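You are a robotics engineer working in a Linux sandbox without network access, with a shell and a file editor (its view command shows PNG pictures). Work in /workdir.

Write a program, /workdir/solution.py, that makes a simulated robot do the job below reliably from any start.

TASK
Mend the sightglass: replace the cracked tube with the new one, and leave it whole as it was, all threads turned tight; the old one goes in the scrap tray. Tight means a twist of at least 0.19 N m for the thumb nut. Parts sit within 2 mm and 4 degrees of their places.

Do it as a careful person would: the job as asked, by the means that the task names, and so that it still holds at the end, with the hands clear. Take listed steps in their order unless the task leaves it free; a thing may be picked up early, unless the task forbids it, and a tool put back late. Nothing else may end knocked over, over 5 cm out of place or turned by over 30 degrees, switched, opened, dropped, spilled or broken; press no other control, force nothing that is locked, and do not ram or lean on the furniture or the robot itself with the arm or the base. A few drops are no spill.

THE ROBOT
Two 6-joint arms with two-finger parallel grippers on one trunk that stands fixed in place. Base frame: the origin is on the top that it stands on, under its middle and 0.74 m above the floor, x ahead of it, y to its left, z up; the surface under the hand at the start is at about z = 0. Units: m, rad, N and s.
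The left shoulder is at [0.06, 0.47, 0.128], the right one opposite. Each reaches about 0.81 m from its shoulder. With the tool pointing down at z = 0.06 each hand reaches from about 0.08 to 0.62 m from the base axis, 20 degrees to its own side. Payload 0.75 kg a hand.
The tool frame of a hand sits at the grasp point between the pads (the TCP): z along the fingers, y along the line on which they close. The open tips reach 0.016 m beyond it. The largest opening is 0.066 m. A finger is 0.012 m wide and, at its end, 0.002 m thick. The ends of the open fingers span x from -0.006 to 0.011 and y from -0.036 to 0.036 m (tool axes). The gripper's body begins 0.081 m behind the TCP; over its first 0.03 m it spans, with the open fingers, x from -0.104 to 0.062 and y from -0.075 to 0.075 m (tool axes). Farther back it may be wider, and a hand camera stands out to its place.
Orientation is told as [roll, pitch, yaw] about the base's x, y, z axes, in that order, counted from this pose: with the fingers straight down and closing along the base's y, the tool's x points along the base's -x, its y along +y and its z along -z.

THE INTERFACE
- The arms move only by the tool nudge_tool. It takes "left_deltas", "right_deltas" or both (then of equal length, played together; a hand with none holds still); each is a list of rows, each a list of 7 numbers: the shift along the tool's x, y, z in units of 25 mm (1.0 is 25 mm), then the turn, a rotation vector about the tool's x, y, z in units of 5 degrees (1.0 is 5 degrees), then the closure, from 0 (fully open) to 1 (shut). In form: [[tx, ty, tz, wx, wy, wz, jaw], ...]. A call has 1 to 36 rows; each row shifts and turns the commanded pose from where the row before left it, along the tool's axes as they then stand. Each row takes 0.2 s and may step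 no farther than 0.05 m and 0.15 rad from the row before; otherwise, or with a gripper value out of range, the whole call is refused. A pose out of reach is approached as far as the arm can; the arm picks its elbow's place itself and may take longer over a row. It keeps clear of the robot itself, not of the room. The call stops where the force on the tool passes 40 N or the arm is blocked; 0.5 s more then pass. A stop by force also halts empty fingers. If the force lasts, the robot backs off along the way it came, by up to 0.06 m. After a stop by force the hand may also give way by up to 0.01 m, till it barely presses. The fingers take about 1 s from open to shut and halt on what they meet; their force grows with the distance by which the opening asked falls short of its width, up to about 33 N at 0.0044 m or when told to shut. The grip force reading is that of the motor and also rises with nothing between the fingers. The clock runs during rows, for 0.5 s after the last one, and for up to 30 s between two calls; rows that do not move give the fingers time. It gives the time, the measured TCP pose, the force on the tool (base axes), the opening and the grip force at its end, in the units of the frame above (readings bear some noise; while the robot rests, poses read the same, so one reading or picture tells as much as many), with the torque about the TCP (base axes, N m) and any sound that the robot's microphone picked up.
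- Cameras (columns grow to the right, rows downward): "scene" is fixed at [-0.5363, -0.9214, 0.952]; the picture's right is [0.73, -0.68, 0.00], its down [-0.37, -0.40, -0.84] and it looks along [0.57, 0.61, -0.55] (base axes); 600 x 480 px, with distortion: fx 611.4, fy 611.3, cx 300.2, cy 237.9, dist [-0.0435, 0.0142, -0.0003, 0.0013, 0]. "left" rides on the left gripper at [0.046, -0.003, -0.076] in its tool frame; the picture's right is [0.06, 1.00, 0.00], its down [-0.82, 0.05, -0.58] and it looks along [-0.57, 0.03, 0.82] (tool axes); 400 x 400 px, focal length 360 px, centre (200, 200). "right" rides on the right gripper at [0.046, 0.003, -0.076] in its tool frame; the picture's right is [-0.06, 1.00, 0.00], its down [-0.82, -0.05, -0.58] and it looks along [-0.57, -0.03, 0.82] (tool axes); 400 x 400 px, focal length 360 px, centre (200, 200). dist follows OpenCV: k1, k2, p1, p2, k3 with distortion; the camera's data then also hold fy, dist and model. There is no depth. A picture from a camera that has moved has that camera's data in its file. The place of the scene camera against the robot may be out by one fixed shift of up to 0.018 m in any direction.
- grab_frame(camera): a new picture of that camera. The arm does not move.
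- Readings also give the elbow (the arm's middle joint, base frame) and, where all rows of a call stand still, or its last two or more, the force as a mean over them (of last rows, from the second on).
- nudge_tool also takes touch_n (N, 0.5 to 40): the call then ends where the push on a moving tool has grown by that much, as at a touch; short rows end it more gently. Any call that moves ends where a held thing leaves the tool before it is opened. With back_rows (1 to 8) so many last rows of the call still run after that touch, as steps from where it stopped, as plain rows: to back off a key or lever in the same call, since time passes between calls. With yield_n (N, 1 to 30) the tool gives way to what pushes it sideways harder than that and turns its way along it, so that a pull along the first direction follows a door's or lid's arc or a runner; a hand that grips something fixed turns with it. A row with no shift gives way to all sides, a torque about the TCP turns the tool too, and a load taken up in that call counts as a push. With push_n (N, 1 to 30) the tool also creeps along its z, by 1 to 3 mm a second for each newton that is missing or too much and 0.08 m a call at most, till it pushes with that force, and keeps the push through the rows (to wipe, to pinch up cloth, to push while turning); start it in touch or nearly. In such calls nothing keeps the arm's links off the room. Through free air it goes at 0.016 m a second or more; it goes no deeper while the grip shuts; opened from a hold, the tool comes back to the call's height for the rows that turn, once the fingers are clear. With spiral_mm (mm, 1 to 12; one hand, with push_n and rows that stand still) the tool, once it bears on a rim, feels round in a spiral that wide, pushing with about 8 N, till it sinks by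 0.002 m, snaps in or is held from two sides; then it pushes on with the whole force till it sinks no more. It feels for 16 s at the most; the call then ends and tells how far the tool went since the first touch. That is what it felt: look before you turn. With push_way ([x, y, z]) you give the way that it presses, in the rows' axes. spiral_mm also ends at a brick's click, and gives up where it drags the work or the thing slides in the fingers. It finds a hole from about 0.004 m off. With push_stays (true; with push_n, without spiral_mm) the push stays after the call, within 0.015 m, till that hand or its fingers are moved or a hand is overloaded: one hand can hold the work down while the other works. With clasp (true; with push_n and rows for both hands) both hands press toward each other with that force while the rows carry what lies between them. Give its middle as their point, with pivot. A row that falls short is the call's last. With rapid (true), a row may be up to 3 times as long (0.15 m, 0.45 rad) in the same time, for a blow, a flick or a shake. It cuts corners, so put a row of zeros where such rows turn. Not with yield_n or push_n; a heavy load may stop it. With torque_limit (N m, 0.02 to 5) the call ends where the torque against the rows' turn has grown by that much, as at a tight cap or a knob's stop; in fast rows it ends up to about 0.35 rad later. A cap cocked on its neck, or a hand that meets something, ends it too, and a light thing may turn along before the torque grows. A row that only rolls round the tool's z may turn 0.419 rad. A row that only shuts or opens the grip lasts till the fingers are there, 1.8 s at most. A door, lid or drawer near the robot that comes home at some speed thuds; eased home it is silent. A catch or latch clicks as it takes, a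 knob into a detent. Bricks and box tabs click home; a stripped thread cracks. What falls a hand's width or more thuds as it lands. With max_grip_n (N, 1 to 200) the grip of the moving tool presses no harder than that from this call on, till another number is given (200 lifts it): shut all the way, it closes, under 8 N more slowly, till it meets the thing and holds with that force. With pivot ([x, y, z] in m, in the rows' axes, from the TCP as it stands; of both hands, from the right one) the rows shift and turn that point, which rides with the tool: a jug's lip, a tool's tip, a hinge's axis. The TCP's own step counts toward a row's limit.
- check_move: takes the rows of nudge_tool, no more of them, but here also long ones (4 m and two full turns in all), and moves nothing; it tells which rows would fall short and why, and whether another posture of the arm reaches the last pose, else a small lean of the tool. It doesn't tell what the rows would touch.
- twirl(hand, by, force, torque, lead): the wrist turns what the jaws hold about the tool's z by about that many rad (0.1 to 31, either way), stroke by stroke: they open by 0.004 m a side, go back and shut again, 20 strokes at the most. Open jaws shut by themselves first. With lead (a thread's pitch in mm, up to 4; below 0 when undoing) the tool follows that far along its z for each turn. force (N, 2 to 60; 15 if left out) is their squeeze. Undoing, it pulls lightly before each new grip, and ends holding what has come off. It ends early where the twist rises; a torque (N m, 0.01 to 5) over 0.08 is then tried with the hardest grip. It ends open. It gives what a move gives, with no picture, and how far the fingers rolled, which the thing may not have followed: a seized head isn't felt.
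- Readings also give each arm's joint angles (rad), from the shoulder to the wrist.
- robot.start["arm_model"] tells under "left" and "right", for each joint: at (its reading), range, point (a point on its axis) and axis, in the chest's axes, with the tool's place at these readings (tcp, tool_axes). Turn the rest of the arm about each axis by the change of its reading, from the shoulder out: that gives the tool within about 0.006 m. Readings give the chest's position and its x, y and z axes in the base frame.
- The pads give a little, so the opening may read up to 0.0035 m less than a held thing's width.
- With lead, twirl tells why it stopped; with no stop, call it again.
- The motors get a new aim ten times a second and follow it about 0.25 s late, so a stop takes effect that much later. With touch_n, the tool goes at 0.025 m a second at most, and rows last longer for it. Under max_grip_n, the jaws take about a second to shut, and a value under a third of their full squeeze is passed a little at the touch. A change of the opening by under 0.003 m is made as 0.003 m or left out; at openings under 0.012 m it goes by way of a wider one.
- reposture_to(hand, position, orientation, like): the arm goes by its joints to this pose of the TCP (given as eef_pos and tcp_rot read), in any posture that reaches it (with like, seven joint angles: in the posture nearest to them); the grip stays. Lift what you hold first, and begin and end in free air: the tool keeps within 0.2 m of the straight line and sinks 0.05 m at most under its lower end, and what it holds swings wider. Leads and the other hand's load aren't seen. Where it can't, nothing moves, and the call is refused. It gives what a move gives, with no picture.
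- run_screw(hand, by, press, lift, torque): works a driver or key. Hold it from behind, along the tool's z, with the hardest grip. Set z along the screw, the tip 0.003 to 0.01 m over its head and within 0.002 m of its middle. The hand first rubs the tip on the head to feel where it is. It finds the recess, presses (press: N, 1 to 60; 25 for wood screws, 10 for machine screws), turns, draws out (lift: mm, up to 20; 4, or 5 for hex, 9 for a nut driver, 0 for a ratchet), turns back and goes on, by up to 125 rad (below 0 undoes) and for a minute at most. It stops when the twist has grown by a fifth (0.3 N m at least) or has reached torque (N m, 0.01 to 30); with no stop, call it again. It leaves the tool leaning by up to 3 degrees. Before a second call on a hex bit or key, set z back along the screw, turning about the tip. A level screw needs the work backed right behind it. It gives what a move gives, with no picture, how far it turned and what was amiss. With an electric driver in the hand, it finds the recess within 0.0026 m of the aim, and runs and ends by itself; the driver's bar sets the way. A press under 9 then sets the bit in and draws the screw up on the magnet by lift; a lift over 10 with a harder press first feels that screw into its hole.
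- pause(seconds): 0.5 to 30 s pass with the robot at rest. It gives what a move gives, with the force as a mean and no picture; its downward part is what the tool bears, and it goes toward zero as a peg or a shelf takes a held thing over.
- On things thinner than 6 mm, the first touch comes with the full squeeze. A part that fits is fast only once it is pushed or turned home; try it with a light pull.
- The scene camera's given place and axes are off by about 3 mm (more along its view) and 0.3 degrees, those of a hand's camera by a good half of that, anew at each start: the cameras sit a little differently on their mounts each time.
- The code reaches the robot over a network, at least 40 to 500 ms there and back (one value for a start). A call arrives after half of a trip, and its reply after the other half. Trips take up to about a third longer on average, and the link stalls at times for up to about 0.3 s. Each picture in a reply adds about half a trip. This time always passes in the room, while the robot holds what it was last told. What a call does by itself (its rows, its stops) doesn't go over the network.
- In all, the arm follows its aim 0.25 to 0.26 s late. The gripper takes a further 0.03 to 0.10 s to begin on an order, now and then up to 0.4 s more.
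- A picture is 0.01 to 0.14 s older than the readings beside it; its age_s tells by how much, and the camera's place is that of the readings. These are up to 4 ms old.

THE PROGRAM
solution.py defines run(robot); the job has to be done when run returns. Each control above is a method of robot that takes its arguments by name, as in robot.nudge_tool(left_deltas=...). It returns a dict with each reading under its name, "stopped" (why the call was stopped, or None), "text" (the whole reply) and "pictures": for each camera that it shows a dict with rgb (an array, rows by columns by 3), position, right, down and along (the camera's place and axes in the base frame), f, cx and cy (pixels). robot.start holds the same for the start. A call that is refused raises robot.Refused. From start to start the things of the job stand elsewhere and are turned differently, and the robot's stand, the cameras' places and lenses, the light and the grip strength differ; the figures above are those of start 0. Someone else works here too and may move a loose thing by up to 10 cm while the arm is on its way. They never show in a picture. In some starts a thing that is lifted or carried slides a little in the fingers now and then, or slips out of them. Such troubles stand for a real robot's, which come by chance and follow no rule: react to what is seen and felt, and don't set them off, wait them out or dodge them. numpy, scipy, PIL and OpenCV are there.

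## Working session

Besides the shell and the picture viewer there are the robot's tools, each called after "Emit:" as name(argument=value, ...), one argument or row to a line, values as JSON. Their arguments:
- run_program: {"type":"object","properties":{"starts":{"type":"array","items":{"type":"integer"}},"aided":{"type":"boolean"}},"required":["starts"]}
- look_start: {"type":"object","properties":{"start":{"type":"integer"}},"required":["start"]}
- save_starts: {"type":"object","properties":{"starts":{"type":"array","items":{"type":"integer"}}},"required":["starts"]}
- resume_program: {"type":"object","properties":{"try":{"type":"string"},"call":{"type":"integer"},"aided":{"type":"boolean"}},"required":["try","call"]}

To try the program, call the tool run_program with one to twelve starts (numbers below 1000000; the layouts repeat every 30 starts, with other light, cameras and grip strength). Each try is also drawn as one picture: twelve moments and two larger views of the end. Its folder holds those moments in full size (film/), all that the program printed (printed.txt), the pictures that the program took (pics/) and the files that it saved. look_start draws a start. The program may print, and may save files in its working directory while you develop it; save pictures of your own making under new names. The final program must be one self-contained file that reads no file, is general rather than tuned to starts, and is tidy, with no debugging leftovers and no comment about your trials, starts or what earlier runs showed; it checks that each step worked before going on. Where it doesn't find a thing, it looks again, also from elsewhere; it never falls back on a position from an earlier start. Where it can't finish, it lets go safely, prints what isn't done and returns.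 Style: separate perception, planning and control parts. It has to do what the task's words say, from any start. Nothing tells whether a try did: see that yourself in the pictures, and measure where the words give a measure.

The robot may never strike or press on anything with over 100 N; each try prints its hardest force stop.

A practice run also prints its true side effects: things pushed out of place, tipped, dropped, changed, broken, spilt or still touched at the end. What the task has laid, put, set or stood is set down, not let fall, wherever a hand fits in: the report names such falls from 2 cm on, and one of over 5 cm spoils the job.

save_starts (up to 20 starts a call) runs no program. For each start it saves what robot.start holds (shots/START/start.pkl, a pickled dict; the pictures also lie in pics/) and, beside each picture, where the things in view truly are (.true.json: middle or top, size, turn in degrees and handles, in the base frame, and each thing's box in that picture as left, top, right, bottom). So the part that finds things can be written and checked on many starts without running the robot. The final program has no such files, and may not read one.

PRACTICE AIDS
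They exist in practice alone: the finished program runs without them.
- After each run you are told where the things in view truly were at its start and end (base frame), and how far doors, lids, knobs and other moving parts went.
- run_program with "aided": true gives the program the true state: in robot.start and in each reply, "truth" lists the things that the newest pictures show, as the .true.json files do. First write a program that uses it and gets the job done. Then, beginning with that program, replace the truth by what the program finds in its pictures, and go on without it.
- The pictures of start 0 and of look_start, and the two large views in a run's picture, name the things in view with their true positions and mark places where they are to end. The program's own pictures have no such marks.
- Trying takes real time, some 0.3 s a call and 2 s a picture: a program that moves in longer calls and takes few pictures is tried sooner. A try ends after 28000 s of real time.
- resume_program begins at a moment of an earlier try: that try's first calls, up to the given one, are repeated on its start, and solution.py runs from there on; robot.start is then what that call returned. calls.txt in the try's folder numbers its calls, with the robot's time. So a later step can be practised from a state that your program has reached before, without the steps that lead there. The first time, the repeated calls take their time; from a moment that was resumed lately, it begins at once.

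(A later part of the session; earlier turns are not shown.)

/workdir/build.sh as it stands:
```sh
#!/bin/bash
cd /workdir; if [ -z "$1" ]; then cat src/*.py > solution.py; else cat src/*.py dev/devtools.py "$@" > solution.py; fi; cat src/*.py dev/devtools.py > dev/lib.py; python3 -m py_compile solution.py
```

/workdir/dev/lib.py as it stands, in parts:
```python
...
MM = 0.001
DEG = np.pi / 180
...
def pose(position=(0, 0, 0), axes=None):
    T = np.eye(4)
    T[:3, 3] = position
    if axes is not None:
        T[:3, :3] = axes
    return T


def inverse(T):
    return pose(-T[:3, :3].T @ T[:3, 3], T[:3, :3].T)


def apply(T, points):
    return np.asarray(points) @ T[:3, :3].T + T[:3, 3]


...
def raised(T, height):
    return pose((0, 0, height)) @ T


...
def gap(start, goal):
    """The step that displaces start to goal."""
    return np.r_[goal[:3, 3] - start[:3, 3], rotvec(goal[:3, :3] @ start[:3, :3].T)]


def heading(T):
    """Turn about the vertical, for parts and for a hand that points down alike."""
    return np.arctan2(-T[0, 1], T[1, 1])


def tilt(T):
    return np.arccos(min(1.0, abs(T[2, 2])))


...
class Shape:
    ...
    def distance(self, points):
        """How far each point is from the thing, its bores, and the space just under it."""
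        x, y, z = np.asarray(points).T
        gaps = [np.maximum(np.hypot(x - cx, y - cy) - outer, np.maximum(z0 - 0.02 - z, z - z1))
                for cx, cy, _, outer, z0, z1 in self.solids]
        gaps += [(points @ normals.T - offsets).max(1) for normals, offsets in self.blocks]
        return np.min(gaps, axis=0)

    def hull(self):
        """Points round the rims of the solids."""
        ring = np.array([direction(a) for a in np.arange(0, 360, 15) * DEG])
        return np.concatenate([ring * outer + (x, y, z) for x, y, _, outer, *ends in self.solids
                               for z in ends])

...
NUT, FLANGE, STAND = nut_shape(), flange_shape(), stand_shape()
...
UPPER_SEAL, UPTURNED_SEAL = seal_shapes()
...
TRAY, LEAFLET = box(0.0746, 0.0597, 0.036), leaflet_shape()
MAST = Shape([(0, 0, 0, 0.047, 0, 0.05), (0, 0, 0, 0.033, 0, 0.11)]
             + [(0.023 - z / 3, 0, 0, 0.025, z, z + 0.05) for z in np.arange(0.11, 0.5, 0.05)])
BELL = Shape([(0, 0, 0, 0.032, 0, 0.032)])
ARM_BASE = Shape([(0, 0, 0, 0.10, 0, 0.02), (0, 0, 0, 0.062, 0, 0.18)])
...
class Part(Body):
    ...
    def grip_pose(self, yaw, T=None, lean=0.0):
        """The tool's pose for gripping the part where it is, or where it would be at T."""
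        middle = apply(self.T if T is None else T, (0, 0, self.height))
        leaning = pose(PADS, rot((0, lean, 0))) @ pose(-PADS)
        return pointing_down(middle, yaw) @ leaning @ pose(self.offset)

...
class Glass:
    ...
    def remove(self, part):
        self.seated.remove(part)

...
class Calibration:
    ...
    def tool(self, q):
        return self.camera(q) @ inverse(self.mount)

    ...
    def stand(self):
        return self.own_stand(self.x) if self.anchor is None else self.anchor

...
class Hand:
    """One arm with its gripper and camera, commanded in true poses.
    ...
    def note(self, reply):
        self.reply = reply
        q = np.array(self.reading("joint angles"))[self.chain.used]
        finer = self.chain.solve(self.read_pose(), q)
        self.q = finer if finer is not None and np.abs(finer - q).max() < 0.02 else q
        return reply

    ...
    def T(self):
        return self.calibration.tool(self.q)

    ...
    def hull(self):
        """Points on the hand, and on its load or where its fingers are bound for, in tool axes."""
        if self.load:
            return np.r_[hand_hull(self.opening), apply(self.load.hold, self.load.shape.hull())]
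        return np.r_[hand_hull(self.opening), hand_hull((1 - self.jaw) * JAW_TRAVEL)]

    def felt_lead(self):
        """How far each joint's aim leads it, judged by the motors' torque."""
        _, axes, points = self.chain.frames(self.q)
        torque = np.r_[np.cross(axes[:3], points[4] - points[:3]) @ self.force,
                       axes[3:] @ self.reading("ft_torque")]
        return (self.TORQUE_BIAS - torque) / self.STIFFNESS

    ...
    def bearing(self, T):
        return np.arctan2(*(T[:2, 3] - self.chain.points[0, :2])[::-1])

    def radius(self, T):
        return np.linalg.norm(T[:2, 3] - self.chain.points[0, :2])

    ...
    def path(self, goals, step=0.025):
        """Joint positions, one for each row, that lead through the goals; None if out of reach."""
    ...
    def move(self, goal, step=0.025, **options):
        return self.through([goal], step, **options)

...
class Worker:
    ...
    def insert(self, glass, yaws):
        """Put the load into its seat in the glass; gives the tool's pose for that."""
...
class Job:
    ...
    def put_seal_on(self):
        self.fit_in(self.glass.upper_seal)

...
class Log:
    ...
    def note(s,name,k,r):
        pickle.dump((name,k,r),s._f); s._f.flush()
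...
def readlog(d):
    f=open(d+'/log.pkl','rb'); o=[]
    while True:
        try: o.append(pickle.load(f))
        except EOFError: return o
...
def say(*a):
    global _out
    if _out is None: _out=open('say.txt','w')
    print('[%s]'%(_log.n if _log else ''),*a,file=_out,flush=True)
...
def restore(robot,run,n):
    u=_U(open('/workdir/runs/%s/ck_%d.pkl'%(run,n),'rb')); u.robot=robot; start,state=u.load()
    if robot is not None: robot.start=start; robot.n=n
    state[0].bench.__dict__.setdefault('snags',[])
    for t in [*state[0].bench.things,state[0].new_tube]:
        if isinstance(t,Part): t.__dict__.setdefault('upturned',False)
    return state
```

```bash
cd /workdir && cat dev/devtools.py dev/trace.py dev/hang.py dev/mode.sh; cat /tmp/r1.py; cat /tmp/a295.py; cat src/10_geometry.py | sed -n 1,120p
```

```text
# ---------------- dev tools ----------------
import pickle, json, sys, os, time
np.set_printoptions(precision=2, suppress=True, linewidth=220)
class Log:
    def __init__(s,robot,replay=None):
        s._r=robot; s.start=robot.start; s.Refused=robot.Refused; s.n=0; s.t=0; s.old=[]
        if replay:
            L=readlog('/workdir/runs/'+replay[0]); s.start=L[0][2]; s.old=L[1:replay[1]+1]
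        s.truth=s.start.get('truth')
        s._f=open('log.pkl','wb'); s.note('start',{},s.start)
    def note(s,name,k,r):
        pickle.dump((name,k,r),s._f); s._f.flush()
    def __getattr__(s,name):
        def f(**k):
            if s.n<len(s.old):
                n0,k0,r=s.old[s.n]
                if n0!=name: raise RuntimeError('replay differs at %d: %s %s'%(s.n+1,n0,name))
            else:
                try: r=getattr(s._r,name)(**k)
                except s.Refused as e: r=dict(refused=str(e))
            s.n+=1; s.note(name,k,r)
            if 'refused' in r: raise s.Refused(r['refused'])
            s.truth=r.get('truth',s.truth); s.t=r.get('t',s.t); return r
        return f
def readlog(d):
    f=open(d+'/log.pkl','rb'); o=[]
    while True:
        try: o.append(pickle.load(f))
        except EOFError: return o
_out=None; _log=None
def say(*a):
    global _out
    if _out is None: _out=open('say.txt','w')
    print('[%s]'%(_log.n if _log else ''),*a,file=_out,flush=True)
def extra(r): return [l for l in r['text'].split('\n') if not l.startswith(('left_','right_','t:','chest','left joints','right joints'))]
def show(h,tag='',goal=None):
    r=h.reply; T=h.T
    say(tag,'t',r['t'],'p',T[:3,3]*1e3,'yaw %.1f tilt %.1f'%(heading(T)/DEG,tilt(T)/DEG),'' if goal is None else 'miss %s'%(gap(goal,T)*np.r_[[1e3]*3,[1/DEG]*3]),'w',h.opening,'g',h.reading('grasp_force'),'F',h.reading('contact_force'),'T',h.reading('ft_torque'),r['stopped'] or '',extra(r) or '')
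def truths(log,names=('nut','flange','seal','tube')):
    return '; '.join('%s %s y%s t%s'%(t['name'],t['centre'],t['yaw'],t['tilt']) for t in log.truth if any(n in t['name'] for n in names) and 'centre' in t)
def overlay(view,bodies,sc=1.5):
    im=cv2.resize(view.rgb,None,fx=sc,fy=sc,interpolation=cv2.INTER_CUBIC); im=(255*(im/255.)**0.7).astype(np.uint8)
    for b in bodies:
        o=Outline(view,b,bodies)
        if not len(o.own): continue
        o.search(5); w=o.match(1.0)[1]
        for u,k in zip(o.pixels,w): cv2.circle(im,tuple(np.round((u+.5)*sc-.5).astype(int).tolist()),1,(0,255,0) if k>.5 else (255,0,0),-1)
    return im
def save(ims,path,cols=3):
    h=max(i.shape[0] for i in ims);w=max(i.shape[1] for i in ims); W=np.zeros((h*((len(ims)+cols-1)//cols),w*min(cols,len(ims)),3),np.uint8)
    for k,i in enumerate(ims): W[k//cols*h:k//cols*h+i.shape[0],k%cols*w:k%cols*w+i.shape[1]]=i
    cv2.imwrite(path,W[...,::-1])
class _P(pickle.Pickler):
    def persistent_id(s,o):
        if isinstance(o,Log): return ('robot',)
        if isinstance(o,type) and globals().get(o.__name__) is o and o.__module__==Log.__module__: return ('g',o.__name__)
        if isinstance(o,(Shape,)) or type(o).__name__=='Kind':
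            for n,v in list(globals().items()):
                if v is o: return ('g',n)
class _U(pickle.Unpickler):
    def persistent_load(s,p): return s.robot if p[0]=='robot' else globals()[p[1]]
def checkpoint(robot,state,tag=''):
    _P(open('ck_%d.pkl'%robot.n,'wb')).dump((robot.start,state)); say('CHECKPOINT',robot.n,tag)
def restore(robot,run,n):
    u=_U(open('/workdir/runs/%s/ck_%d.pkl'%(run,n),'rb')); u.robot=robot; start,state=u.load()
    if robot is not None: robot.start=start; robot.n=n
    state[0].bench.__dict__.setdefault('snags',[])
    for t in [*state[0].bench.things,state[0].new_tube]:
        if isinstance(t,Part): t.__dict__.setdefault('upturned',False)
    return state

# ---- tracing wrappers (dev only)
_fit=fit; _nfit=[0]; SAVE=True
def fit(views,bodies,blur=4.0,anchors=None,screens=()):
    before={i:(anchors or {}).get(i,i.T) for i in [*views,*bodies] if i.spread is not None}
    _fit(views,bodies,blur,anchors,screens)
    if _log is None: return
    import inspect
    say('  fit',inspect.stack()[1].function,' '.join('%s:%.2f/%d'%(getattr(b,'name','b')[:7].replace(' ','_'),b.support,b.points) for b in bodies if b.points),*[('view' if isinstance(i,View) else 'body')+str(gap(T,i.T)*np.r_[[1e3]*3,[1/DEG]*3]) for i,T in before.items()])
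    if SAVE:
        _nfit[0]+=1; os.makedirs('fits',exist_ok=True)
        im=cv2.resize(views[0].rgb,None,fx=1.25,fy=1.25,interpolation=cv2.INTER_CUBIC); im=(255*(im/255.)**0.7).astype(np.uint8)
        for b in bodies:
            o=Outline(views[0],b,[*bodies,*screens])
            if not len(o.own): continue
            o.search(5)
            for u,k in zip(o.pixels,o.match(1.0)[1]): cv2.circle(im,tuple(np.round((u+.5)*1.25-.5).astype(int).tolist()),1,(0,255,0) if k>.5 else (255,0,0),-1)
        cv2.putText(im,'%d %s'%(_log.n,inspect.stack()[1].function),(5,15),0,0.5,(255,255,0))
        cv2.imwrite('fits/%04d_%03d.jpg'%(_log.n,_nfit[0]),im[...,::-1])
_send=Hand.send
def _traced_send(self,rows,**o):
    ok=_send(self,rows,**o); r=self.reply
    e=[x for x in extra(r) if x.strip() and not x.startswith(('stopped in row','stops so far'))]
    if e or (r['stopped'] and 'torque grew' not in r['stopped']): say('  !!',r['stopped'] or '',e)
    return ok
Hand.send=_traced_send
def _wrap(cls,name,fmt=None):
    f=getattr(cls,name)
    def g(self,*a,**k):
        r=f(self,*a,**k)
        if _log is not None:
            h=self if isinstance(self,Hand) else self.hand
            part=[x.name for x in a if isinstance(x,Part)]
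            goal=[x for x in a if isinstance(x,np.ndarray) and x.shape==(4,4)]
            say(name,part or '', r if isinstance(r,(bool,float,np.bool_)) else '','t%.0f'%h.reply['t'],'p',h.T[:3,3]*1e3,'yaw%.0f'%(heading(h.T)/DEG),('miss %s'%(gap(goal[0],h.T)*np.r_[[1e3]*3,[1/DEG]*3])) if goal and cls is Hand else '','w%.1f'%(h.opening*1e3),'Fz%.0f'%h.reading('contact_force')[2],'Tz%.2f'%h.reading('ft_torque')[2],tr(h.load or (a[0] if a and isinstance(a[0],Part) else None),h))
        return r
    setattr(cls,name,g)
def tr(part,h):
    if part is None or not _log.truth: return ''
    c=(h.T@part.hold if h.load is part else part.T)[:3,3]; nm=part.name.replace('upper ','rubber ').replace('lower ','rubber ')
    L=[t for t in _log.truth if t['name']==nm and 'centre' in t]
    if not L: return ''
    t=min(L,key=lambda t:np.linalg.norm(t['centre']-c)); return 'TRUE %s foot %s tilt %s'%(t['centre'][:2],t['foot_top_z'][0],t['tilt'])
for n in ('descend','press'): _wrap(Hand,n)
for n in ('grasp','draw_out','release','screw_on','press_seal_home','tighten','unscrew','locate','insert','set_down'): _wrap(Worker,n)
def drive(robot,resume=None,until=99,replay=None):
    global _log
    robot=_log=Log(robot,replay)
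    if resume: job,k0=restore(robot,*resume)
    else: job,k0=Job(robot),0
    for k,step in enumerate(job.steps()):
        if k0<=k<=until:
            say('=====',step.__name__)
            try: step()
            except Exception as e:
                import traceback; say('FAILED',repr(e),' < '.join('%s:%d'%(f.name,f.lineno) for f in traceback.extract_tb(e.__traceback__)[::-1] if f.name not in('g','_traced_send'))); return job
            checkpoint(robot,(job,k+1),step.__name__)
    return job

_fh=find_hold
def find_hold(view,part):
    T=_fh(view,part); g=gap(part.hold,T)*np.r_[[1e3]*3,[1/DEG]*3]
    say('  hold',part.name,g,'NOTE slid' if abs(g[:3]).max()>4 or abs(g[3:5]).max()>3 else ''); return T
_fl=find_large
def find_large(views,shape,*a):
    b=_fl(views,shape,*a); say('  large',shape is TRAY,b and (round(b.support,2),b.T[:2,3],round(heading(b.T)/DEG)),'' if b and b.support>.55 else 'NOTE weak'); return b
_sc=seal_clings
def seal_clings(view,tube):
    c=_sc(view,tube)
    if c: say('NOTE cling')
    return c
_tr=Worker.back_off
def _trace(self,part):
    say('NOTE dropped',part.name,(self.hand.T@part.hold)[:3,3]*1e3,[(t['centre'],t['tilt']) for t in _log.truth or [] if t['name'][-4:]==part.name[-4:]]); _tr(self,part)
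Worker.back_off=_trace
_og=Worker.sees_on_glass
def _ong(self,glass,part):
    r=_og(self,glass,part); say('NOTE on glass',r,part.T[:3,3]*1e3,'tilt',tilt(part.T)/DEG); return r
Worker.sees_on_glass=_ong
_ha=holds_amber
def holds_amber(view,tray):
    r=_ha(view,tray); say('amber',r,[apply(inverse(tray.T),p)[:2]*1e3 for p in coloured_places(view,AMBER,0.035,width=0.025)]); return r
_ro=Bench.rule_out
def _rule(self,spot): say('  ruled out',spot[:2,3]); _ro(self,spot)
Bench.rule_out=_rule
_sk=Worker.seek
def _seek(self,part):
    b=part.T[:3,3]; _sk(self,part); say('NOTE' if np.linalg.norm(b-part.T[:3,3])>.02 else '','seek',part.name,b*1e3,part.T[:3,3]*1e3)
Worker.seek=_seek
_ft=Worker.feels_tight
def _feels(self):
    r=_ft(self); say('   felt',r,self.hand.reading('ft_torque')[2]); return r
Worker.feels_tight=_feels

_ss=Worker.sees_seated
def _sees(self,glass,part):
    r=_ss(self,glass,part); say('' if r else 'NOTE','seated',part.name,r,'%.2f'%part.support,tr(part,self.hand)); return r
Worker.sees_seated=_sees

_sis=seat_is_empty
def seat_ratio(view,seal,tube):
    eye=apply(inverse(seal.T),view.T[:3,3]); front=np.arctan2(eye[1],eye[0])
    arc,flanks=(direction(front+np.array(a)*DEG) for a in (range(-44,45,4),(-100,-90,-80,80,90,100)))
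    rings=[apply(seal.T,r*arc+(0,0,0.003)) for r in (0.0205,0.022,0.0235)]; rings=[g[in_sight(view,g,[tube])] for g in rings]
    return np.round([view.shade(g)/view.shade(apply(seal.T,0.042*flanks)) if len(g)>2 else -1 for g in rings],2)
def seat_is_empty(view,seal,tube):
    r=_sis(view,seal,tube); say('NOTE' if r else '','empty',r,seat_ratio(view,seal,tube)); return r

def dense_hand(w):
    tip=np.linspace((8,0,16),(-2,0,16),6); root=np.linspace((25,0,-81),(-36,0,-81),6); P=[]
    for f in (0,.5,1):
        P.append(np.linspace(tip+(0,3*f,0),root+(0,45*f,0),26).reshape(-1,3)*MM+(0,w/2,0))
    P=np.concatenate(P)
    return np.concatenate([P,P*(1,-1,1),grid((-0.021,0,-0.081),(0.083,0.075),0.0075),grid((-0.025,0,-0.115),(0.105,0.075),0.015)])
_fo=Hand.follow
def _follow(self,path,*a,**k):
    import inspect
    f=inspect.stack()[1]
    if f.function=='travel' and _log is not None:
        bench=f.frame.f_locals['self'].bench; Q=[self.q,*path]; w0=self.opening; w1=w0 if self.load else (1-self.jaw)*JAW_TRAVEL; c=[]
        for i in range(2*len(path)+1):
            T=self.calibration.tool((Q[i//2]+Q[(i+1)//2])/2); H=dense_hand(w0+(w1-w0)*min(1,i/10))
            if self.load: H=np.r_[H,apply(self.load.hold,self.load.shape.hull())]
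            c.append(bench.clearance(apply(T,H),self.load))
        c=np.array(c)*1e3
        if c.min()<min(7,c[0]-1.5,c[-1]-1.5): say('NOTE near miss %.0f at %d/%d ends %.0f %.0f'%(c.min(),c.argmin(),len(c),c[0],c[-1]),inspect.stack()[2].function)
    return _fo(self,path,*a,**k)
Hand.follow=_follow

_sg=Worker.sight
def _sight(self,glass,loose=(),picture=None):
    r=_sg(self,glass,loose,picture)
    import inspect
    if inspect.stack()[1].function in ('centre_tube','_ss','sees_seated'):
        p=loose[-1]; say('CENTRE',inspect.stack()[1].function,p.name,gap(glass.stand.T,p.T)[:3]*1e3,'%.2f/%d'%(p.support,p.points),'handz %.1f'%(self.hand.T[2,3]*1e3),'Fz%.0f'%self.hand.force[2],tr(p,self.hand))
    return r
Worker.sight=_sight

HANG={185:('072_start185',289),320:('081_start320',275),315:('090_start315',279),276:('124_start276',262),
      330:('082_start330',None),321:('081_start321',None)}
def seal_state():
    return [(t['name'][-4:],t['centre'],t['tilt']) for t in _log.truth if ('seal' in t['name'] or 'cracked' in t['name']) and t['centre'][2]>.03]
def setup(robot):
    global _log,SAVE
    SAVE=False
    import glob,re
    S=int(os.getcwd().split('start')[-1]); run,ck=HANG[S]
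    if ck is None: ck=int(re.search(r'CHECKPOINT (\d+) take_seal_off',open('/workdir/runs/%s/say.txt'%run).read()).group(1))
    now=robot.start
    robot=_log=Log(robot,None)
    job,k0=restore(robot,run,ck)
    left,glass=job.left,job.glass; hand=left.hand; tube=job.old_tube
    hand.note(now); hand.jaw=1.0; hand.load=tube; tube.hold=inverse(tube.grip_pose(0,np.eye(4))); glass.remove(tube)
    hand.lead=np.clip(hand.felt_lead(),-hand.BAND,hand.BAND); hand.pressing=False
    return job,left,glass,hand,tube
def peek(tag):
    _log.grab_frame(camera='left'); print(tag,seal_state())
#!/bin/bash
cd /workdir; m=$1; shift; echo "MODE='$m'" > /tmp/mode.py; ./build.sh "$@" /tmp/mode.py
def run(robot):
    drive(robot)
    print(''.join(l[:200] for l in open('say.txt') if 'FAILED' in l or 'NOTE' in l))
import sys,re; sys.path.insert(0,'/workdir/dev')
from lib import *
txt=open('/workdir/runs/145_start295/say.txt').read()
job,k=restore(None,'145_start295',int(re.search(r'CHECKPOINT (\d+) scrap_tube',txt).group(1)))
off=job.glass.stand.T[:3,3]-(0.22,0.11,0); print('off',off*1e3, 'parked', re.findall(r"set_down.*p (\[.*?\])",txt)[5])
tube=job.old_tube; tube.T=pose(np.array([0.113,0.009,0])+off); hand=job.right.hand; bench=job.bench
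hull=swept_hull(tube.opening); tight=hand_hull(tube.opening)
names={id(MAST):'mast',id(STAND):'stand',id(NUT):'nut',id(FLANGE):'flange',id(TRAY):'tray'}
rows=[]
for lean in (0,-15,-30,-45,-60,20,35,50,65):
  for yaw in np.arange(0,360,7.5)*DEG:
    T=tube.grip_pose(yaw,lean=lean*DEG); P=apply(T,hull)
    d=[(t.shape.distance(apply(inverse(t.T),P)).min(),names.get(id(t.shape),'?')) for t in bench.without(tube)]
    c=min(d); rows.append((c[0],c[1],lean,yaw/DEG,bench.clearance(apply(T,tight),tube),hand.roll_at(T),hand.reaches(raised(T,0.095),0.06),hand.reaches(raised(T,0.04),0.06),P[:,2].min()))
for r in sorted([r for r in rows if r[7] and abs(r[5])<2.7],reverse=True)[:14]: print('%.1f %s lean %d yaw %.0f tight %.1f roll %.1f reach %s %s zmin %.3f'%(r[0]*1e3,r[1],r[2],r[3],r[4]*1e3,*r[5:]))
"""Mend the sight glass: put the new tube in place of the cracked one, and scrap that.

Parts of this file, in order: geometry, the parts' shapes, perception, planning, control,
and the job itself.
"""

from contextlib import suppress
from itertools import product

import cv2
import numpy as np
from scipy import ndimage
from scipy.spatial.transform import Rotation

# --------------------------------------------------------------------------------------
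# Geometry
# --------------------------------------------------------------------------------------

MM = 0.001
DEG = np.pi / 180
TURN = 2 * np.pi
FINGERS_DOWN = np.diag([-1.0, 1.0, -1.0])
BLUE_LINE = 2


def rot(vector):
    return cv2.Rodrigues(np.asarray(vector, float))[0]


def rotvec(matrix):
    return Rotation.from_matrix(matrix).as_rotvec()


def pose(position=(0, 0, 0), axes=None):
    T = np.eye(4)
    T[:3, 3] = position
    if axes is not None:
        T[:3, :3] = axes
    return T


def inverse(T):
    return pose(-T[:3, :3].T @ T[:3, 3], T[:3, :3].T)


def apply(T, points):
    return np.asarray(points) @ T[:3, :3].T + T[:3, 3]


def orthonormal(matrix):
    u, _, v = np.linalg.svd(np.asarray(matrix, float))
    return u @ v


def upright(x, y, z=0.0, yaw=0.0):
    return pose((x, y, z), rot((0, 0, yaw)))


def pointing_down(position, yaw):
    return pose(position, rot((0, 0, yaw)) @ FINGERS_DOWN)


def raised(T, height):
    return pose((0, 0, height)) @ T


def at_height(T, z):
    return raised(T, z - T[2, 3])


def displaced(T, step):
    """T shifted by step[:3] and turned about its own origin by step[3:], in outer axes."""
    return pose(T[:3, 3] + step[:3], rot(step[3:]) @ T[:3, :3])


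def gap(start, goal):
    """The step that displaces start to goal."""
    return np.r_[goal[:3, 3] - start[:3, 3], rotvec(goal[:3, :3] @ start[:3, :3].T)]


def heading(T):
    """Turn about the vertical, for parts and for a hand that points down alike."""
    return np.arctan2(-T[0, 1], T[1, 1])


def tilt(T):
    return np.arccos(min(1.0, abs(T[2, 2])))


def wrapped(angle, period=TURN):
    return (angle + period / 2) % period - period / 2


def direction(angle):
    """The level unit vector of an angle, or one row for each of several angles."""
    return np.stack([np.cos(angle), np.sin(angle), np.zeros_like(angle, float)], axis=-1)


def grid(centre, reach, step):
    """Places on a level square round centre."""
    x, y = np.meshgrid(*[np.arange(-r, r + step / 2, step) for r in np.broadcast_to(reach, 2)])
    return np.c_[x.ravel(), y.ravel(), 0 * x.ravel()] + centre


def spread(shift, turn):
    """Six standard deviations of a pose, each given as one number or as three."""
    return np.r_[np.broadcast_to(shift, 3), np.broadcast_to(turn, 3)] + 1e-7


class Shape:
    """A rigid thing made of parallel cylinders, with the edges that show in pictures.

    solids   (x, y, inner radius, outer radius, bottom, top): these hide what lies behind
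    circles  (x, y, radius, z, contrast)
    walls    (x, y, radius, bottom, top, contrast): the two outlines of a cylinder
    lines    (from, to, contrast)
    blocks   (outward normals, offsets): convex lumps, which do so too
    contrast is +1 where the outside is brighter, -1 where it is darker, 0 for either, and
    BLUE_LINE for a printed line.
    """
```

```bash
cd /workdir && ls | head -30; ls -d runs/* 2>/dev/null | tail -5; ls -d */144_start296 144_start296 2>/dev/null
```

```text
__pycache__
build.sh
dev
pics
runs
shots
solution.py
src
start0
tools_list.py
runs/145_start285
runs/145_start295
runs/145_start296
runs/146_start285
runs/147_start285
runs/144_start296
```

```bash
cd /workdir && ls runs/144_start296 runs/144_start296/pics | head -20; cat runs/144_start296/printed.txt; sed -n 410,470p runs/144_start296/calls.txt | cut -c1-260; wc -l runs/144_start296/calls.txt
```

```text
runs/144_start296:
calls.txt
film
film.png
pics
printed.txt
solution.py

runs/144_start296/pics:
000_left.json
000_left.png
000_right.json
000_right.png
000_scene.json
000_scene.png
001_scene.json
001_scene.png
005_left.json
005_left.png
008_left.json
Stopped: the upper seal cannot be put down.
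Not done: put seal on, put flange on, put nuts on, tighten nuts, scrap tube
410 724.2 s nudge_tool
411 724.7 s check_move
412 724.9 s check_move
413 726.8 s nudge_tool
414 727.0 s grab_frame
415 728.0 s check_move
416 728.2 s check_move
417 731.8 s nudge_tool
418 732.0 s grab_frame
419 733.3 s check_move
420 734.5 s check_move
421 742.4 s nudge_tool
422 747.7 s nudge_tool
423 747.9 s grab_frame
424 750.4 s nudge_tool
425 753.8 s nudge_tool
426 755.4 s nudge_tool
427 757.0 s nudge_tool
428 758.6 s nudge_tool
429 760.1 s nudge_tool
430 761.6 s nudge_tool
431 763.2 s nudge_tool
432 764.7 s nudge_tool
433 766.0 s nudge_tool
434 767.4 s nudge_tool
435 768.1 s check_move
436 768.5 s check_move
437 768.9 s check_move
438 769.3 s check_move
439 769.7 s check_move
440 770.1 s check_move
441 770.5 s check_move
442 770.9 s check_move
443 771.3 s check_move
444 772.0 s check_move
445 772.6 s check_move
446 773.0 s check_move
447 773.4 s check_move
448 773.9 s check_move
449 774.4 s check_move
450 774.8 s check_move
451 775.2 s check_move
452 775.6 s check_move
453 776.5 s check_move
454 776.8 s check_move
455 777.2 s check_move
456 777.6 s check_move
457 778.0 s check_move
458 778.4 s check_move
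459 778.8 s check_move
460 779.2 s check_move
461 779.6 s check_move
462 780.4 s check_move
463 780.7 s check_move
464 781.1 s check_move
465 781.5 s check_move
466 782.0 s check_move
467 782.4 s check_move
468 782.7 s check_move
469 783.1 s check_move
470 783.5 s check_move
635 runs/144_start296/calls.txt
```

```bash
cd /workdir && cat > /tmp/c296.py <<'EOF'
def setup2(robot,run,ck):
    global _log,SAVE
    now=robot.start
    robot=_log=Log(robot,None)
    job,k0=restore(robot,run,ck)
    for w in (job.left,job.right):
        h=w.hand; h.note(now); h.jaw=0.0; h.load=None
        h.lead=np.clip(h.felt_lead(),-h.BAND,h.BAND); h.pressing=False
    return job
_ob=Hand.objections
def _obj(self,path):
    r=_ob(self,path)
    if r:
        L=readlog('.')[-1][2] if False else None
        say('OBJ',[ (self.calibration.tool(q)[:3,3]*1e3).round() for q in path[::max(1,len(path)//6)]], _last[0])
    return r
Hand.objections=_obj
_last=[None]
_ga=Log.__getattr__
def _ga2(s,name):
    f=_ga(s,name)
    def g(**k):
        r=f(**k)
        if name=='check_move': _last[0]=r['text'][:600].replace('\n',' | ')
        return r
    return g
Log.__getattr__=_ga2
EOF
cat > /tmp/t296.py <<'EOF'
def run(robot):
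    job=setup2(robot,'145_start296',453)
    seal=job.glass.upper_seal
    print('parked',seal.T[:3,3], 'stand',job.glass.stand.T[:3,3])
    seal.T=pose((-0.076,0.052,0))
    try: job.put_seal_on()
    except Exception as e: print('FAILED',repr(e))
    print(''.join(l[:700] for l in open('say.txt') if 'OBJ' in l or 'grasp' in l or 'locate' in l)[:6000])
EOF
./build.sh dev/trace.py /tmp/c296.py /tmp/t296.py
```

```text
(no output)
```

Emit:
resume_program(
  try="144_start296",
  call=422,
)

```text
start 296: the program crashed; ended at 748 s after 1 calls; force stops 0; side effects: none; picture: runs/148_start296/film.png
truly, at the start (base frame, m): new tube middle [0.128, 0.221, 0.038], turned -178.0 degrees; top flange middle [0.12, 0.06, 0.152], turned -90.0 degrees; thumb nut middle [0.164, 0.06, 0.164], turned -90.0 degrees; thumb nut middle [0.098, 0.098, 0.164], turned -90.0 degrees; thumb nut middle [0.098, 0.022, 0.164], turned -90.0 degrees; cracked tube middle [0.12, 0.06, 0.099], turned -90.0 degrees; scrap tray top [0.197, -0.144, 0.004], turned -94.0 degrees; leaflet middle [0.346, 0.306, 0.133], turned -76.0 degrees
truly, at the end (base frame, m): rubber seal middle [0.12, 0.059, 0.064], turned -85.0 degrees; new tube middle [0.12, 0.06, 0.099], turned -175.0 degrees; rubber seal middle [-0.077, 0.057, 0.006], turned -56.0 degrees; top flange middle [-0.003, 0.237, 0.017], turned -89.0 degrees; thumb nut middle [0.168, 0.274, 0.018], turned -32.0 degrees; cracked tube middle [0.254, -0.017, 0.038], turned -105.0 degrees; scrap tray top [0.197, -0.144, 0.004], turned -94.0 degrees; can bell middle [-0.15, 0.04, 0.015], turned -77.0 degrees; scrap tray middle [0.197, -0.144, 0.02], turned -94.0 degrees
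parked [-0.09  0.14  0.  ] stand [0.13 0.06 0.  ]
FAILED Unreachable('the left hand finds no way')
Traceback (most recent call last):
  File "solution.py", line 2510, in run
    print(''.join(l[:700] for l in open('say.txt') if 'OBJ' in l or 'grasp' in l or 'locate' in l)[:6000])
                                   ~~~~^^^^^^^^^^^
FileNotFoundError: [Errno 2] No such file or directory: 'say.txt'
```

```bash
cd /workdir && cat > /tmp/a296.py <<'EOF'
import sys,re; sys.path.insert(0,'/workdir/dev')
from lib import *
L=readlog('/workdir/runs/148_start296'); now=L[0][2]
print([l[0] for l in L], L[-1][2]['text'][:400])
job,k=restore(None,'145_start296',453)
hand=job.left.hand; bench=job.bench; hand.note(now); hand.jaw=0; hand.load=None
print('T',hand.T[:3,3]*1e3,'yaw',heading(hand.T)/DEG,'tilt',tilt(hand.T)/DEG,hand.T[:3,2],'q',hand.q, 'bearing',hand.bearing(hand.T)/DEG,'r',hand.radius(hand.T))
names={id(MAST):'mast',id(STAND):'stand',id(NUT):'nut',id(FLANGE):'flange',id(TRAY):'tray',id(BELL):'bell',id(ARM_BASE):'base',id(UPPER_SEAL):'seal',id(LEAFLET):'leaflet'}
P=apply(hand.T,hand.hull())
for t in bench.things: print(names.get(id(t.shape),'?'),t.T[:3,3]*1e3,'%.0f'%(1e3*t.shape.distance(apply(inverse(t.T),P)).min()))
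EOF
python3 /tmp/a296.py
```

```text
['start', 'check_move'] every row is in reach
T [-112.7    51.56  106.07] yaw 150.1519714407199 tilt 19.982770328763937 [ 0.3  -0.17 -0.94] q [ 2.11  0.36  1.52 -0.31  1.28 -1.47] bearing -112.45051353576558 r 0.4527511711817889
mast [0. 0. 0.] 8
base [ 60.2 470.    0. ] 271
base [  60.2 -470.     0. ] 374
stand [127.44  64.02   0.  ] 141
? [127.44  64.02  58.  ] 156
? [259.91 -10.1    0.  ] 301
seal [-89.98 138.38   0.  ] 79
flange [ -0.18 239.76   0.  ] 114
nut [-101.07  299.07    0.  ] 133
nut [-129.55  220.34    0.  ] 98
nut [170.65 279.39   0.  ] 268
leaflet [350.69 307.4    0.  ] 378
tray [ 199.87 -139.76    0.  ] 205
bell [-149.47   32.25    0.  ] 58
? [127.44  64.02  61.  ] 153
```

View /workdir/runs/144_start296/film.png

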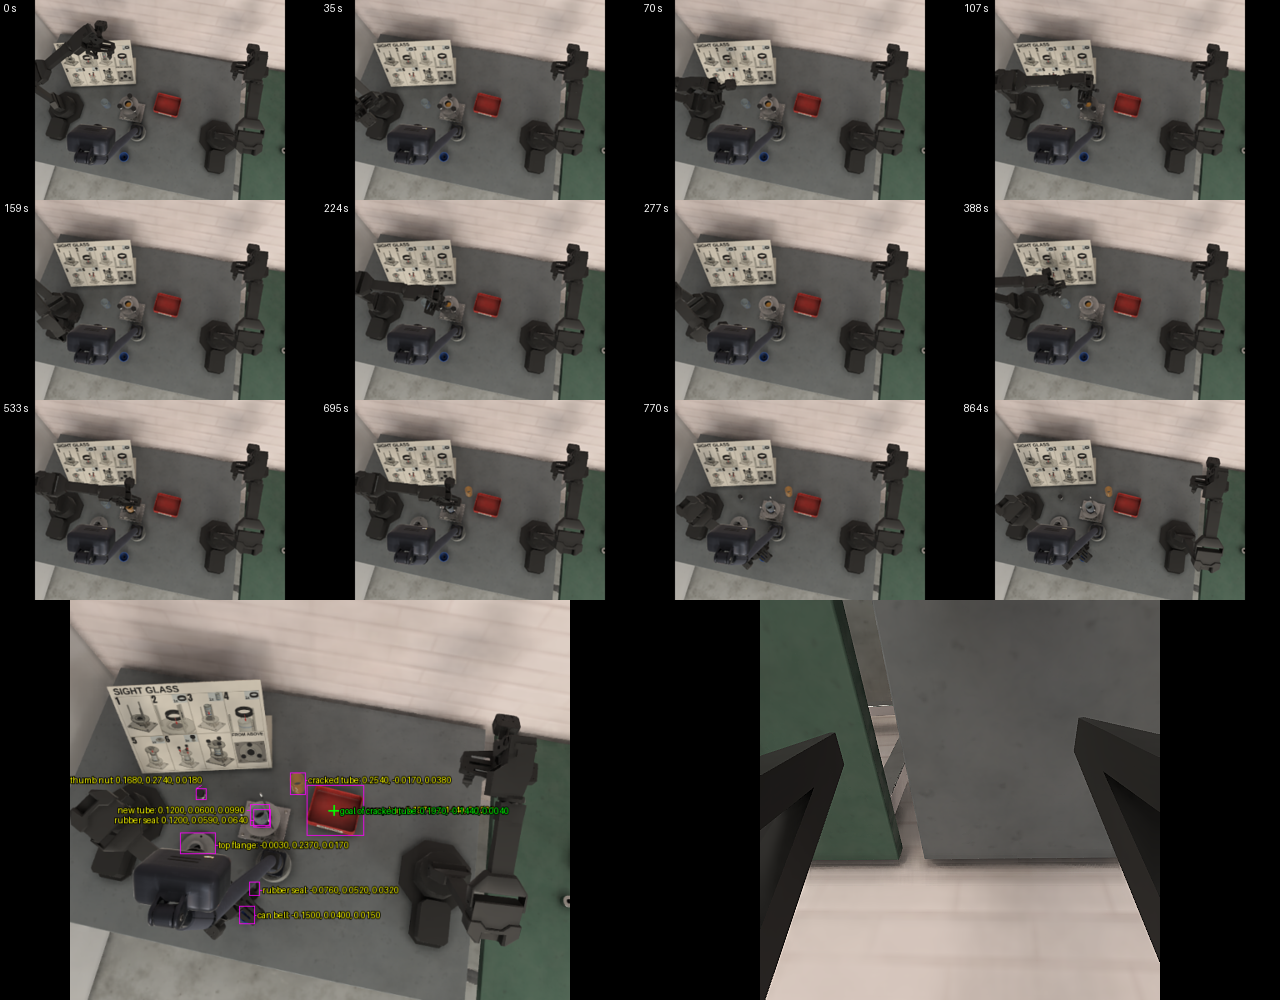

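```bash
cd /workdir && sed -n 236,300p runs/144_start285/calls.txt | tr '\n' ';' | cut -c1-2500; echo; cat runs/146_start285/printed.txt | cut -c1-400 | head -20; cat runs/147_start285/printed.txt | cut -c1-400 | head -20; python3 - <<'EOF'
import cv2,glob,numpy as np
fs=sorted(glob.glob('/workdir/runs/144_start285/pics/*_left.png'))
fs=[f for f in fs if 225<int(f.split('/')[-1][:3])<300]; print(fs)
ims=[cv2.imread(f) for f in fs[:6]]
for im,f in zip(ims,fs): cv2.putText(im,f.split('/')[-1],(5,15),0,0.5,(0,255,255))
while len(ims)<6: ims.append(np.zeros_like(ims[0]))
cv2.imwrite('/tmp/m285.png',np.vstack([np.hstack(ims[:3]),np.hstack(ims[3:6])]))
EOF
```

```text
236 523.5 s check_move;237 524.0 s check_move;238 528.8 s nudge_tool;239 529.2 s grab_frame;240 531.5 s nudge_tool;241 534.3 s nudge_tool;242 536.0 s nudge_tool;243 537.8 s nudge_tool;244 539.6 s nudge_tool;245 541.4 s nudge_tool;246 542.9 s nudge_tool;247 544.5 s nudge_tool;248 546.0 s nudge_tool;249 546.6 s check_move;250 547.1 s check_move;251 551.4 s nudge_tool;252 551.9 s grab_frame;253 554.4 s nudge_tool;254 556.1 s nudge_tool;255 557.9 s nudge_tool;256 559.7 s nudge_tool;257 561.6 s nudge_tool;258 563.4 s nudge_tool;259 565.2 s nudge_tool;260 566.9 s nudge_tool;261 568.7 s nudge_tool;262 570.3 s nudge_tool;263 571.9 s nudge_tool;264 573.4 s nudge_tool;265 575.0 s nudge_tool;266 576.6 s nudge_tool;267 577.8 s nudge_tool;268 579.3 s nudge_tool;269 581.3 s nudge_tool;270 581.8 s check_move;271 582.3 s check_move;272 587.3 s nudge_tool;273 587.7 s grab_frame;274 589.6 s nudge_tool;275 592.3 s nudge_tool;276 594.1 s nudge_tool;277 595.9 s nudge_tool;278 597.8 s nudge_tool;279 599.6 s nudge_tool;280 601.6 s nudge_tool;281 603.5 s nudge_tool;282 605.5 s nudge_tool;283 606.0 s check_move;284 606.5 s check_move;285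 608.4 s nudge_tool;286 608.9 s grab_frame;287 610.8 s nudge_tool;288 613.5 s nudge_tool;289 615.3 s nudge_tool;290 617.0 s nudge_tool;291 618.8 s nudge_tool;292 620.6 s nudge_tool;293 622.4 s nudge_tool;294 624.3 s nudge_tool;295 629.7 s nudge_tool;296 631.6 s nudge_tool;297 632.1 s check_move;298 632.6 s check_move;299 634.5 s nudge_tool;300 635.0 s grab_frame;

rubber seal [0.171, 0.112, 0.066] 3
rubber seal [0.17, 0.11, 0.144] 179
cracked tube [0.171, 0.111, 0.103] 1
['/workdir/runs/144_start285/pics/242_left.png', '/workdir/runs/144_start285/pics/259_left.png', '/workdir/runs/144_start285/pics/279_left.png', '/workdir/runs/144_start285/pics/293_left.png']
```

View /tmp/m285.png

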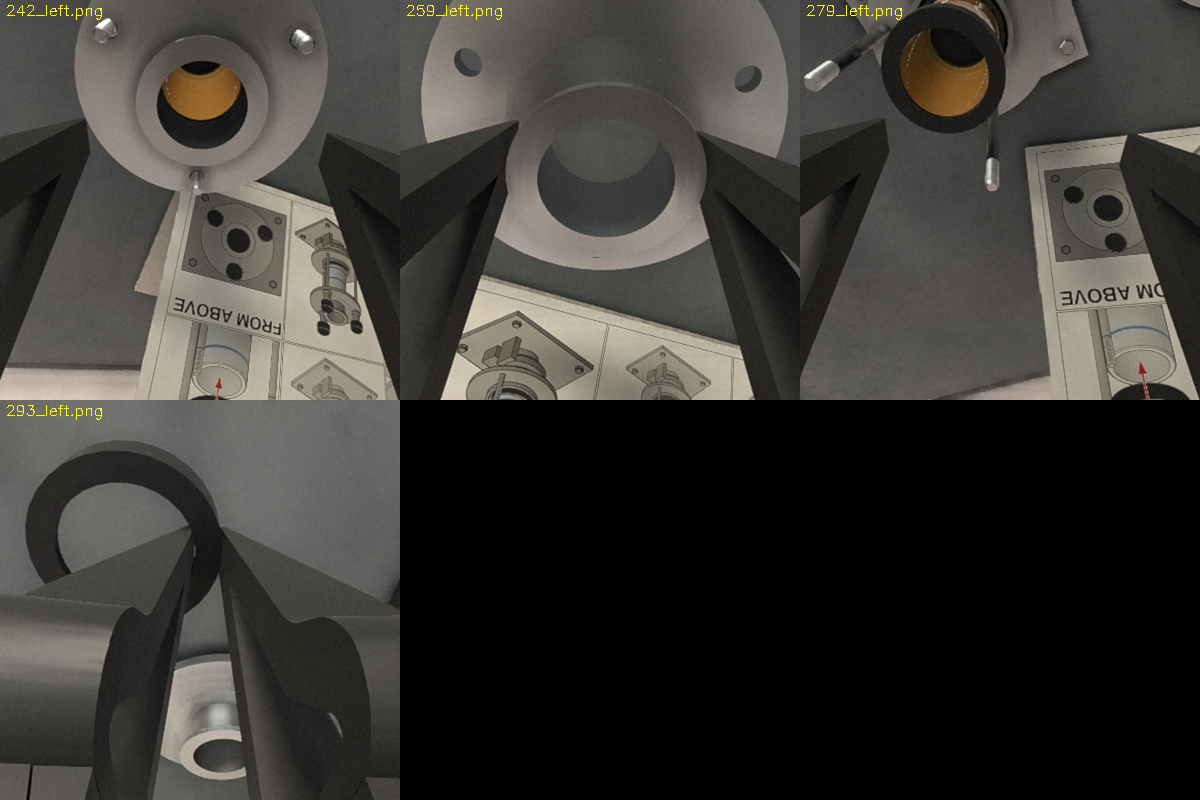

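```bash
cd /workdir && ls runs/144_start285/pics | grep png | tail -12 | tr '\n' ' '; grep grab runs/144_start285/calls.txt | tail -12 | tr '\n' ';'; python3 - <<'EOF'
import cv2,glob,numpy as np
fs=sorted(glob.glob('/workdir/runs/144_start285/pics/*_left.png'))[-3:]
ims=[cv2.imread(f) for f in fs]
for im,f in zip(ims,fs): cv2.putText(im,f.split('/')[-1],(5,15),0,0.5,(0,255,255))
cv2.imwrite('/tmp/m285.png',np.hstack(ims))
EOF
```

```text
086_left.png 110_left.png 161_left.png 182_left.png 219_left.png 242_left.png 259_left.png 279_left.png 293_left.png 315_left.png 329_left.png 344_left.png 66 167.9 s grab_frame;87 205.1 s grab_frame;131 310.2 s grab_frame;150 344.2 s grab_frame;183 433.2 s grab_frame;204 470.3 s grab_frame;220 496.9 s grab_frame;239 529.2 s grab_frame;252 551.9 s grab_frame;273 587.7 s grab_frame;286 608.9 s grab_frame;300 635.0 s grab_frame;
```

View /tmp/m285.png

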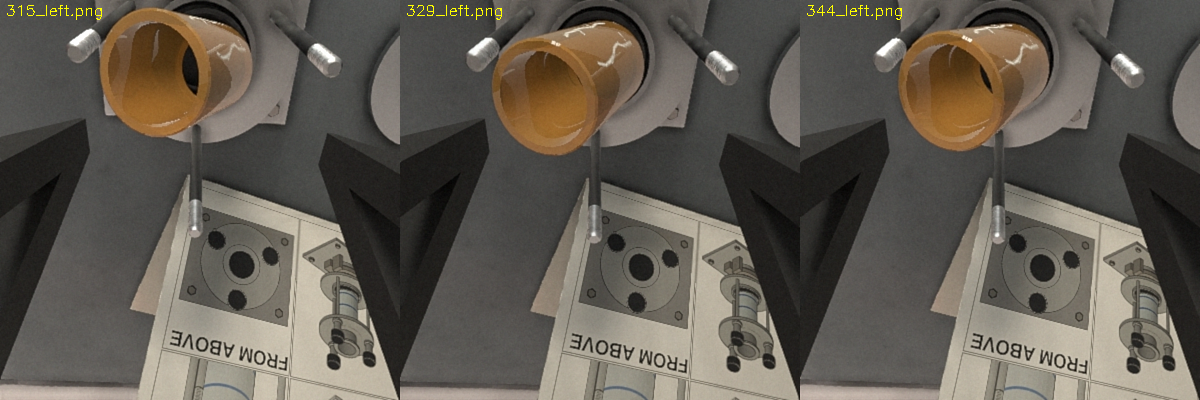

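```bash
cd /workdir && cat > /tmp/t285.py <<'EOF'
def st(): return [(t['name'][-4:],t['centre'],t['tilt']) for t in _log.truth if ('seal' in t['name'] or 'cracked' in t['name']) and t['centre'][2]>.03]
def peek(tag):
    _log.grab_frame(camera='left'); print(tag,st())
def run(robot):
    job=setup2(robot,'145_start285',240)
    left,glass=job.left,job.glass; hand=left.hand; seal=glass.upper_seal
    hand.jaw=1.0; hand.load=seal; seal.hold=inverse(seal.grip_pose(0,np.eye(4))); glass.remove(seal)
    peek('start'); start=hand.T
    for z in (3.5,7,10.5,14,17.5,21):
        hand.move(raised(start,z*MM),rest=2); print(gap(start,hand.T)[:3]*1e3,hand.force); peek(z)
EOF
./build.sh dev/trace.py /tmp/c296.py /tmp/t285.py
```

```text
(no output)
```

Emit:
resume_program(
  try="144_start285",
  call=248,
  aided=true,
)

```text
start 285: the program ran to its end; ended at 560 s after 13 calls; force stops 0; side effects: sg seal is still touched; picture: runs/149_start285/film.png
truly, at the start (base frame, m): new tube middle [0.248, 0.438, 0.038], turned 176.0 degrees; top flange middle [0.17, 0.11, 0.152], turned -90.0 degrees; thumb nut middle [0.214, 0.11, 0.164], turned -90.0 degrees; thumb nut middle [0.148, 0.148, 0.164], turned -90.0 degrees; thumb nut middle [0.148, 0.072, 0.164], turned -90.0 degrees; cracked tube middle [0.17, 0.11, 0.099], turned -90.0 degrees; scrap tray top [0.086, -0.194, 0.004], turned -64.0 degrees; leaflet middle [0.437, 0.276, 0.133], turned -108.0 degrees
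truly, at the end (base frame, m): rubber seal middle [0.17, 0.109, 0.064], turned -90.0 degrees; rubber seal middle [0.171, 0.11, 0.168], turned -89.0 degrees; top flange middle [0.188, 0.289, 0.017], turned -90.0 degrees; thumb nut middle [-0.023, 0.175, 0.018], turned -30.0 degrees; thumb nut middle [-0.054, 0.245, 0.018], turned -35.0 degrees; thumb nut middle [-0.106, 0.305, 0.018], turned -63.0 degrees; cracked tube middle [0.17, 0.108, 0.099], turned -90.0 degrees; scrap tray top [0.086, -0.194, 0.004], turned -64.0 degrees; leaflet middle [0.437, 0.276, 0.133], turned -108.0 degrees; can bell middle [-0.1, 0.09, 0.015], turned -77.0 degrees; scrap tray middle [0.086, -0.194, 0.02], turned -64.0 degrees
start [('seal', [0.171, 0.112, 0.066], 3), ('seal', [0.17, 0.11, 0.144], 179), ('tube', [0.171, 0.111, 0.103], 1)]
[-0.02  0.14  3.68] [-0.5, 0.67, -5.22]
3.5 [('seal', [0.17, 0.109, 0.064], 0), ('seal', [0.17, 0.11, 0.148], 179), ('tube', [0.17, 0.108, 0.099], 0)]
[ 0.25 -0.33  7.18] [-0.27, -0.59, -5.24]
7 [('seal', [0.17, 0.109, 0.064], 0), ('seal', [0.17, 0.109, 0.152], 179), ('tube', [0.17, 0.108, 0.099], 0)]
[ 0.54  0.53 13.09] [0.65, -3.4, -3.47]
10.5 [('seal', [0.17, 0.109, 0.064], 0), ('seal', [0.171, 0.11, 0.158], 179), ('tube', [0.17, 0.108, 0.099], 0)]
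[ 1.39 -2.03 16.77] [0.21, 0.01, -5.13]
14 [('seal', [0.17, 0.109, 0.064], 0), ('seal', [0.172, 0.107, 0.162], 178), ('tube', [0.17, 0.108, 0.099], 0)]
[ 0.11  0.39 17.9 ] [2.11, -5.03, -2.77]
17.5 [('seal', [0.17, 0.109, 0.064], 0), ('seal', [0.17, 0.11, 0.163], 179), ('tube', [0.17, 0.108, 0.099], 0)]
[-0.02  0.34 22.6 ] [1.02, -1.08, -4.84]
21 [('seal', [0.17, 0.109, 0.064], 0), ('seal', [0.171, 0.11, 0.167], 179), ('tube', [0.17, 0.108, 0.099], 0)]
```

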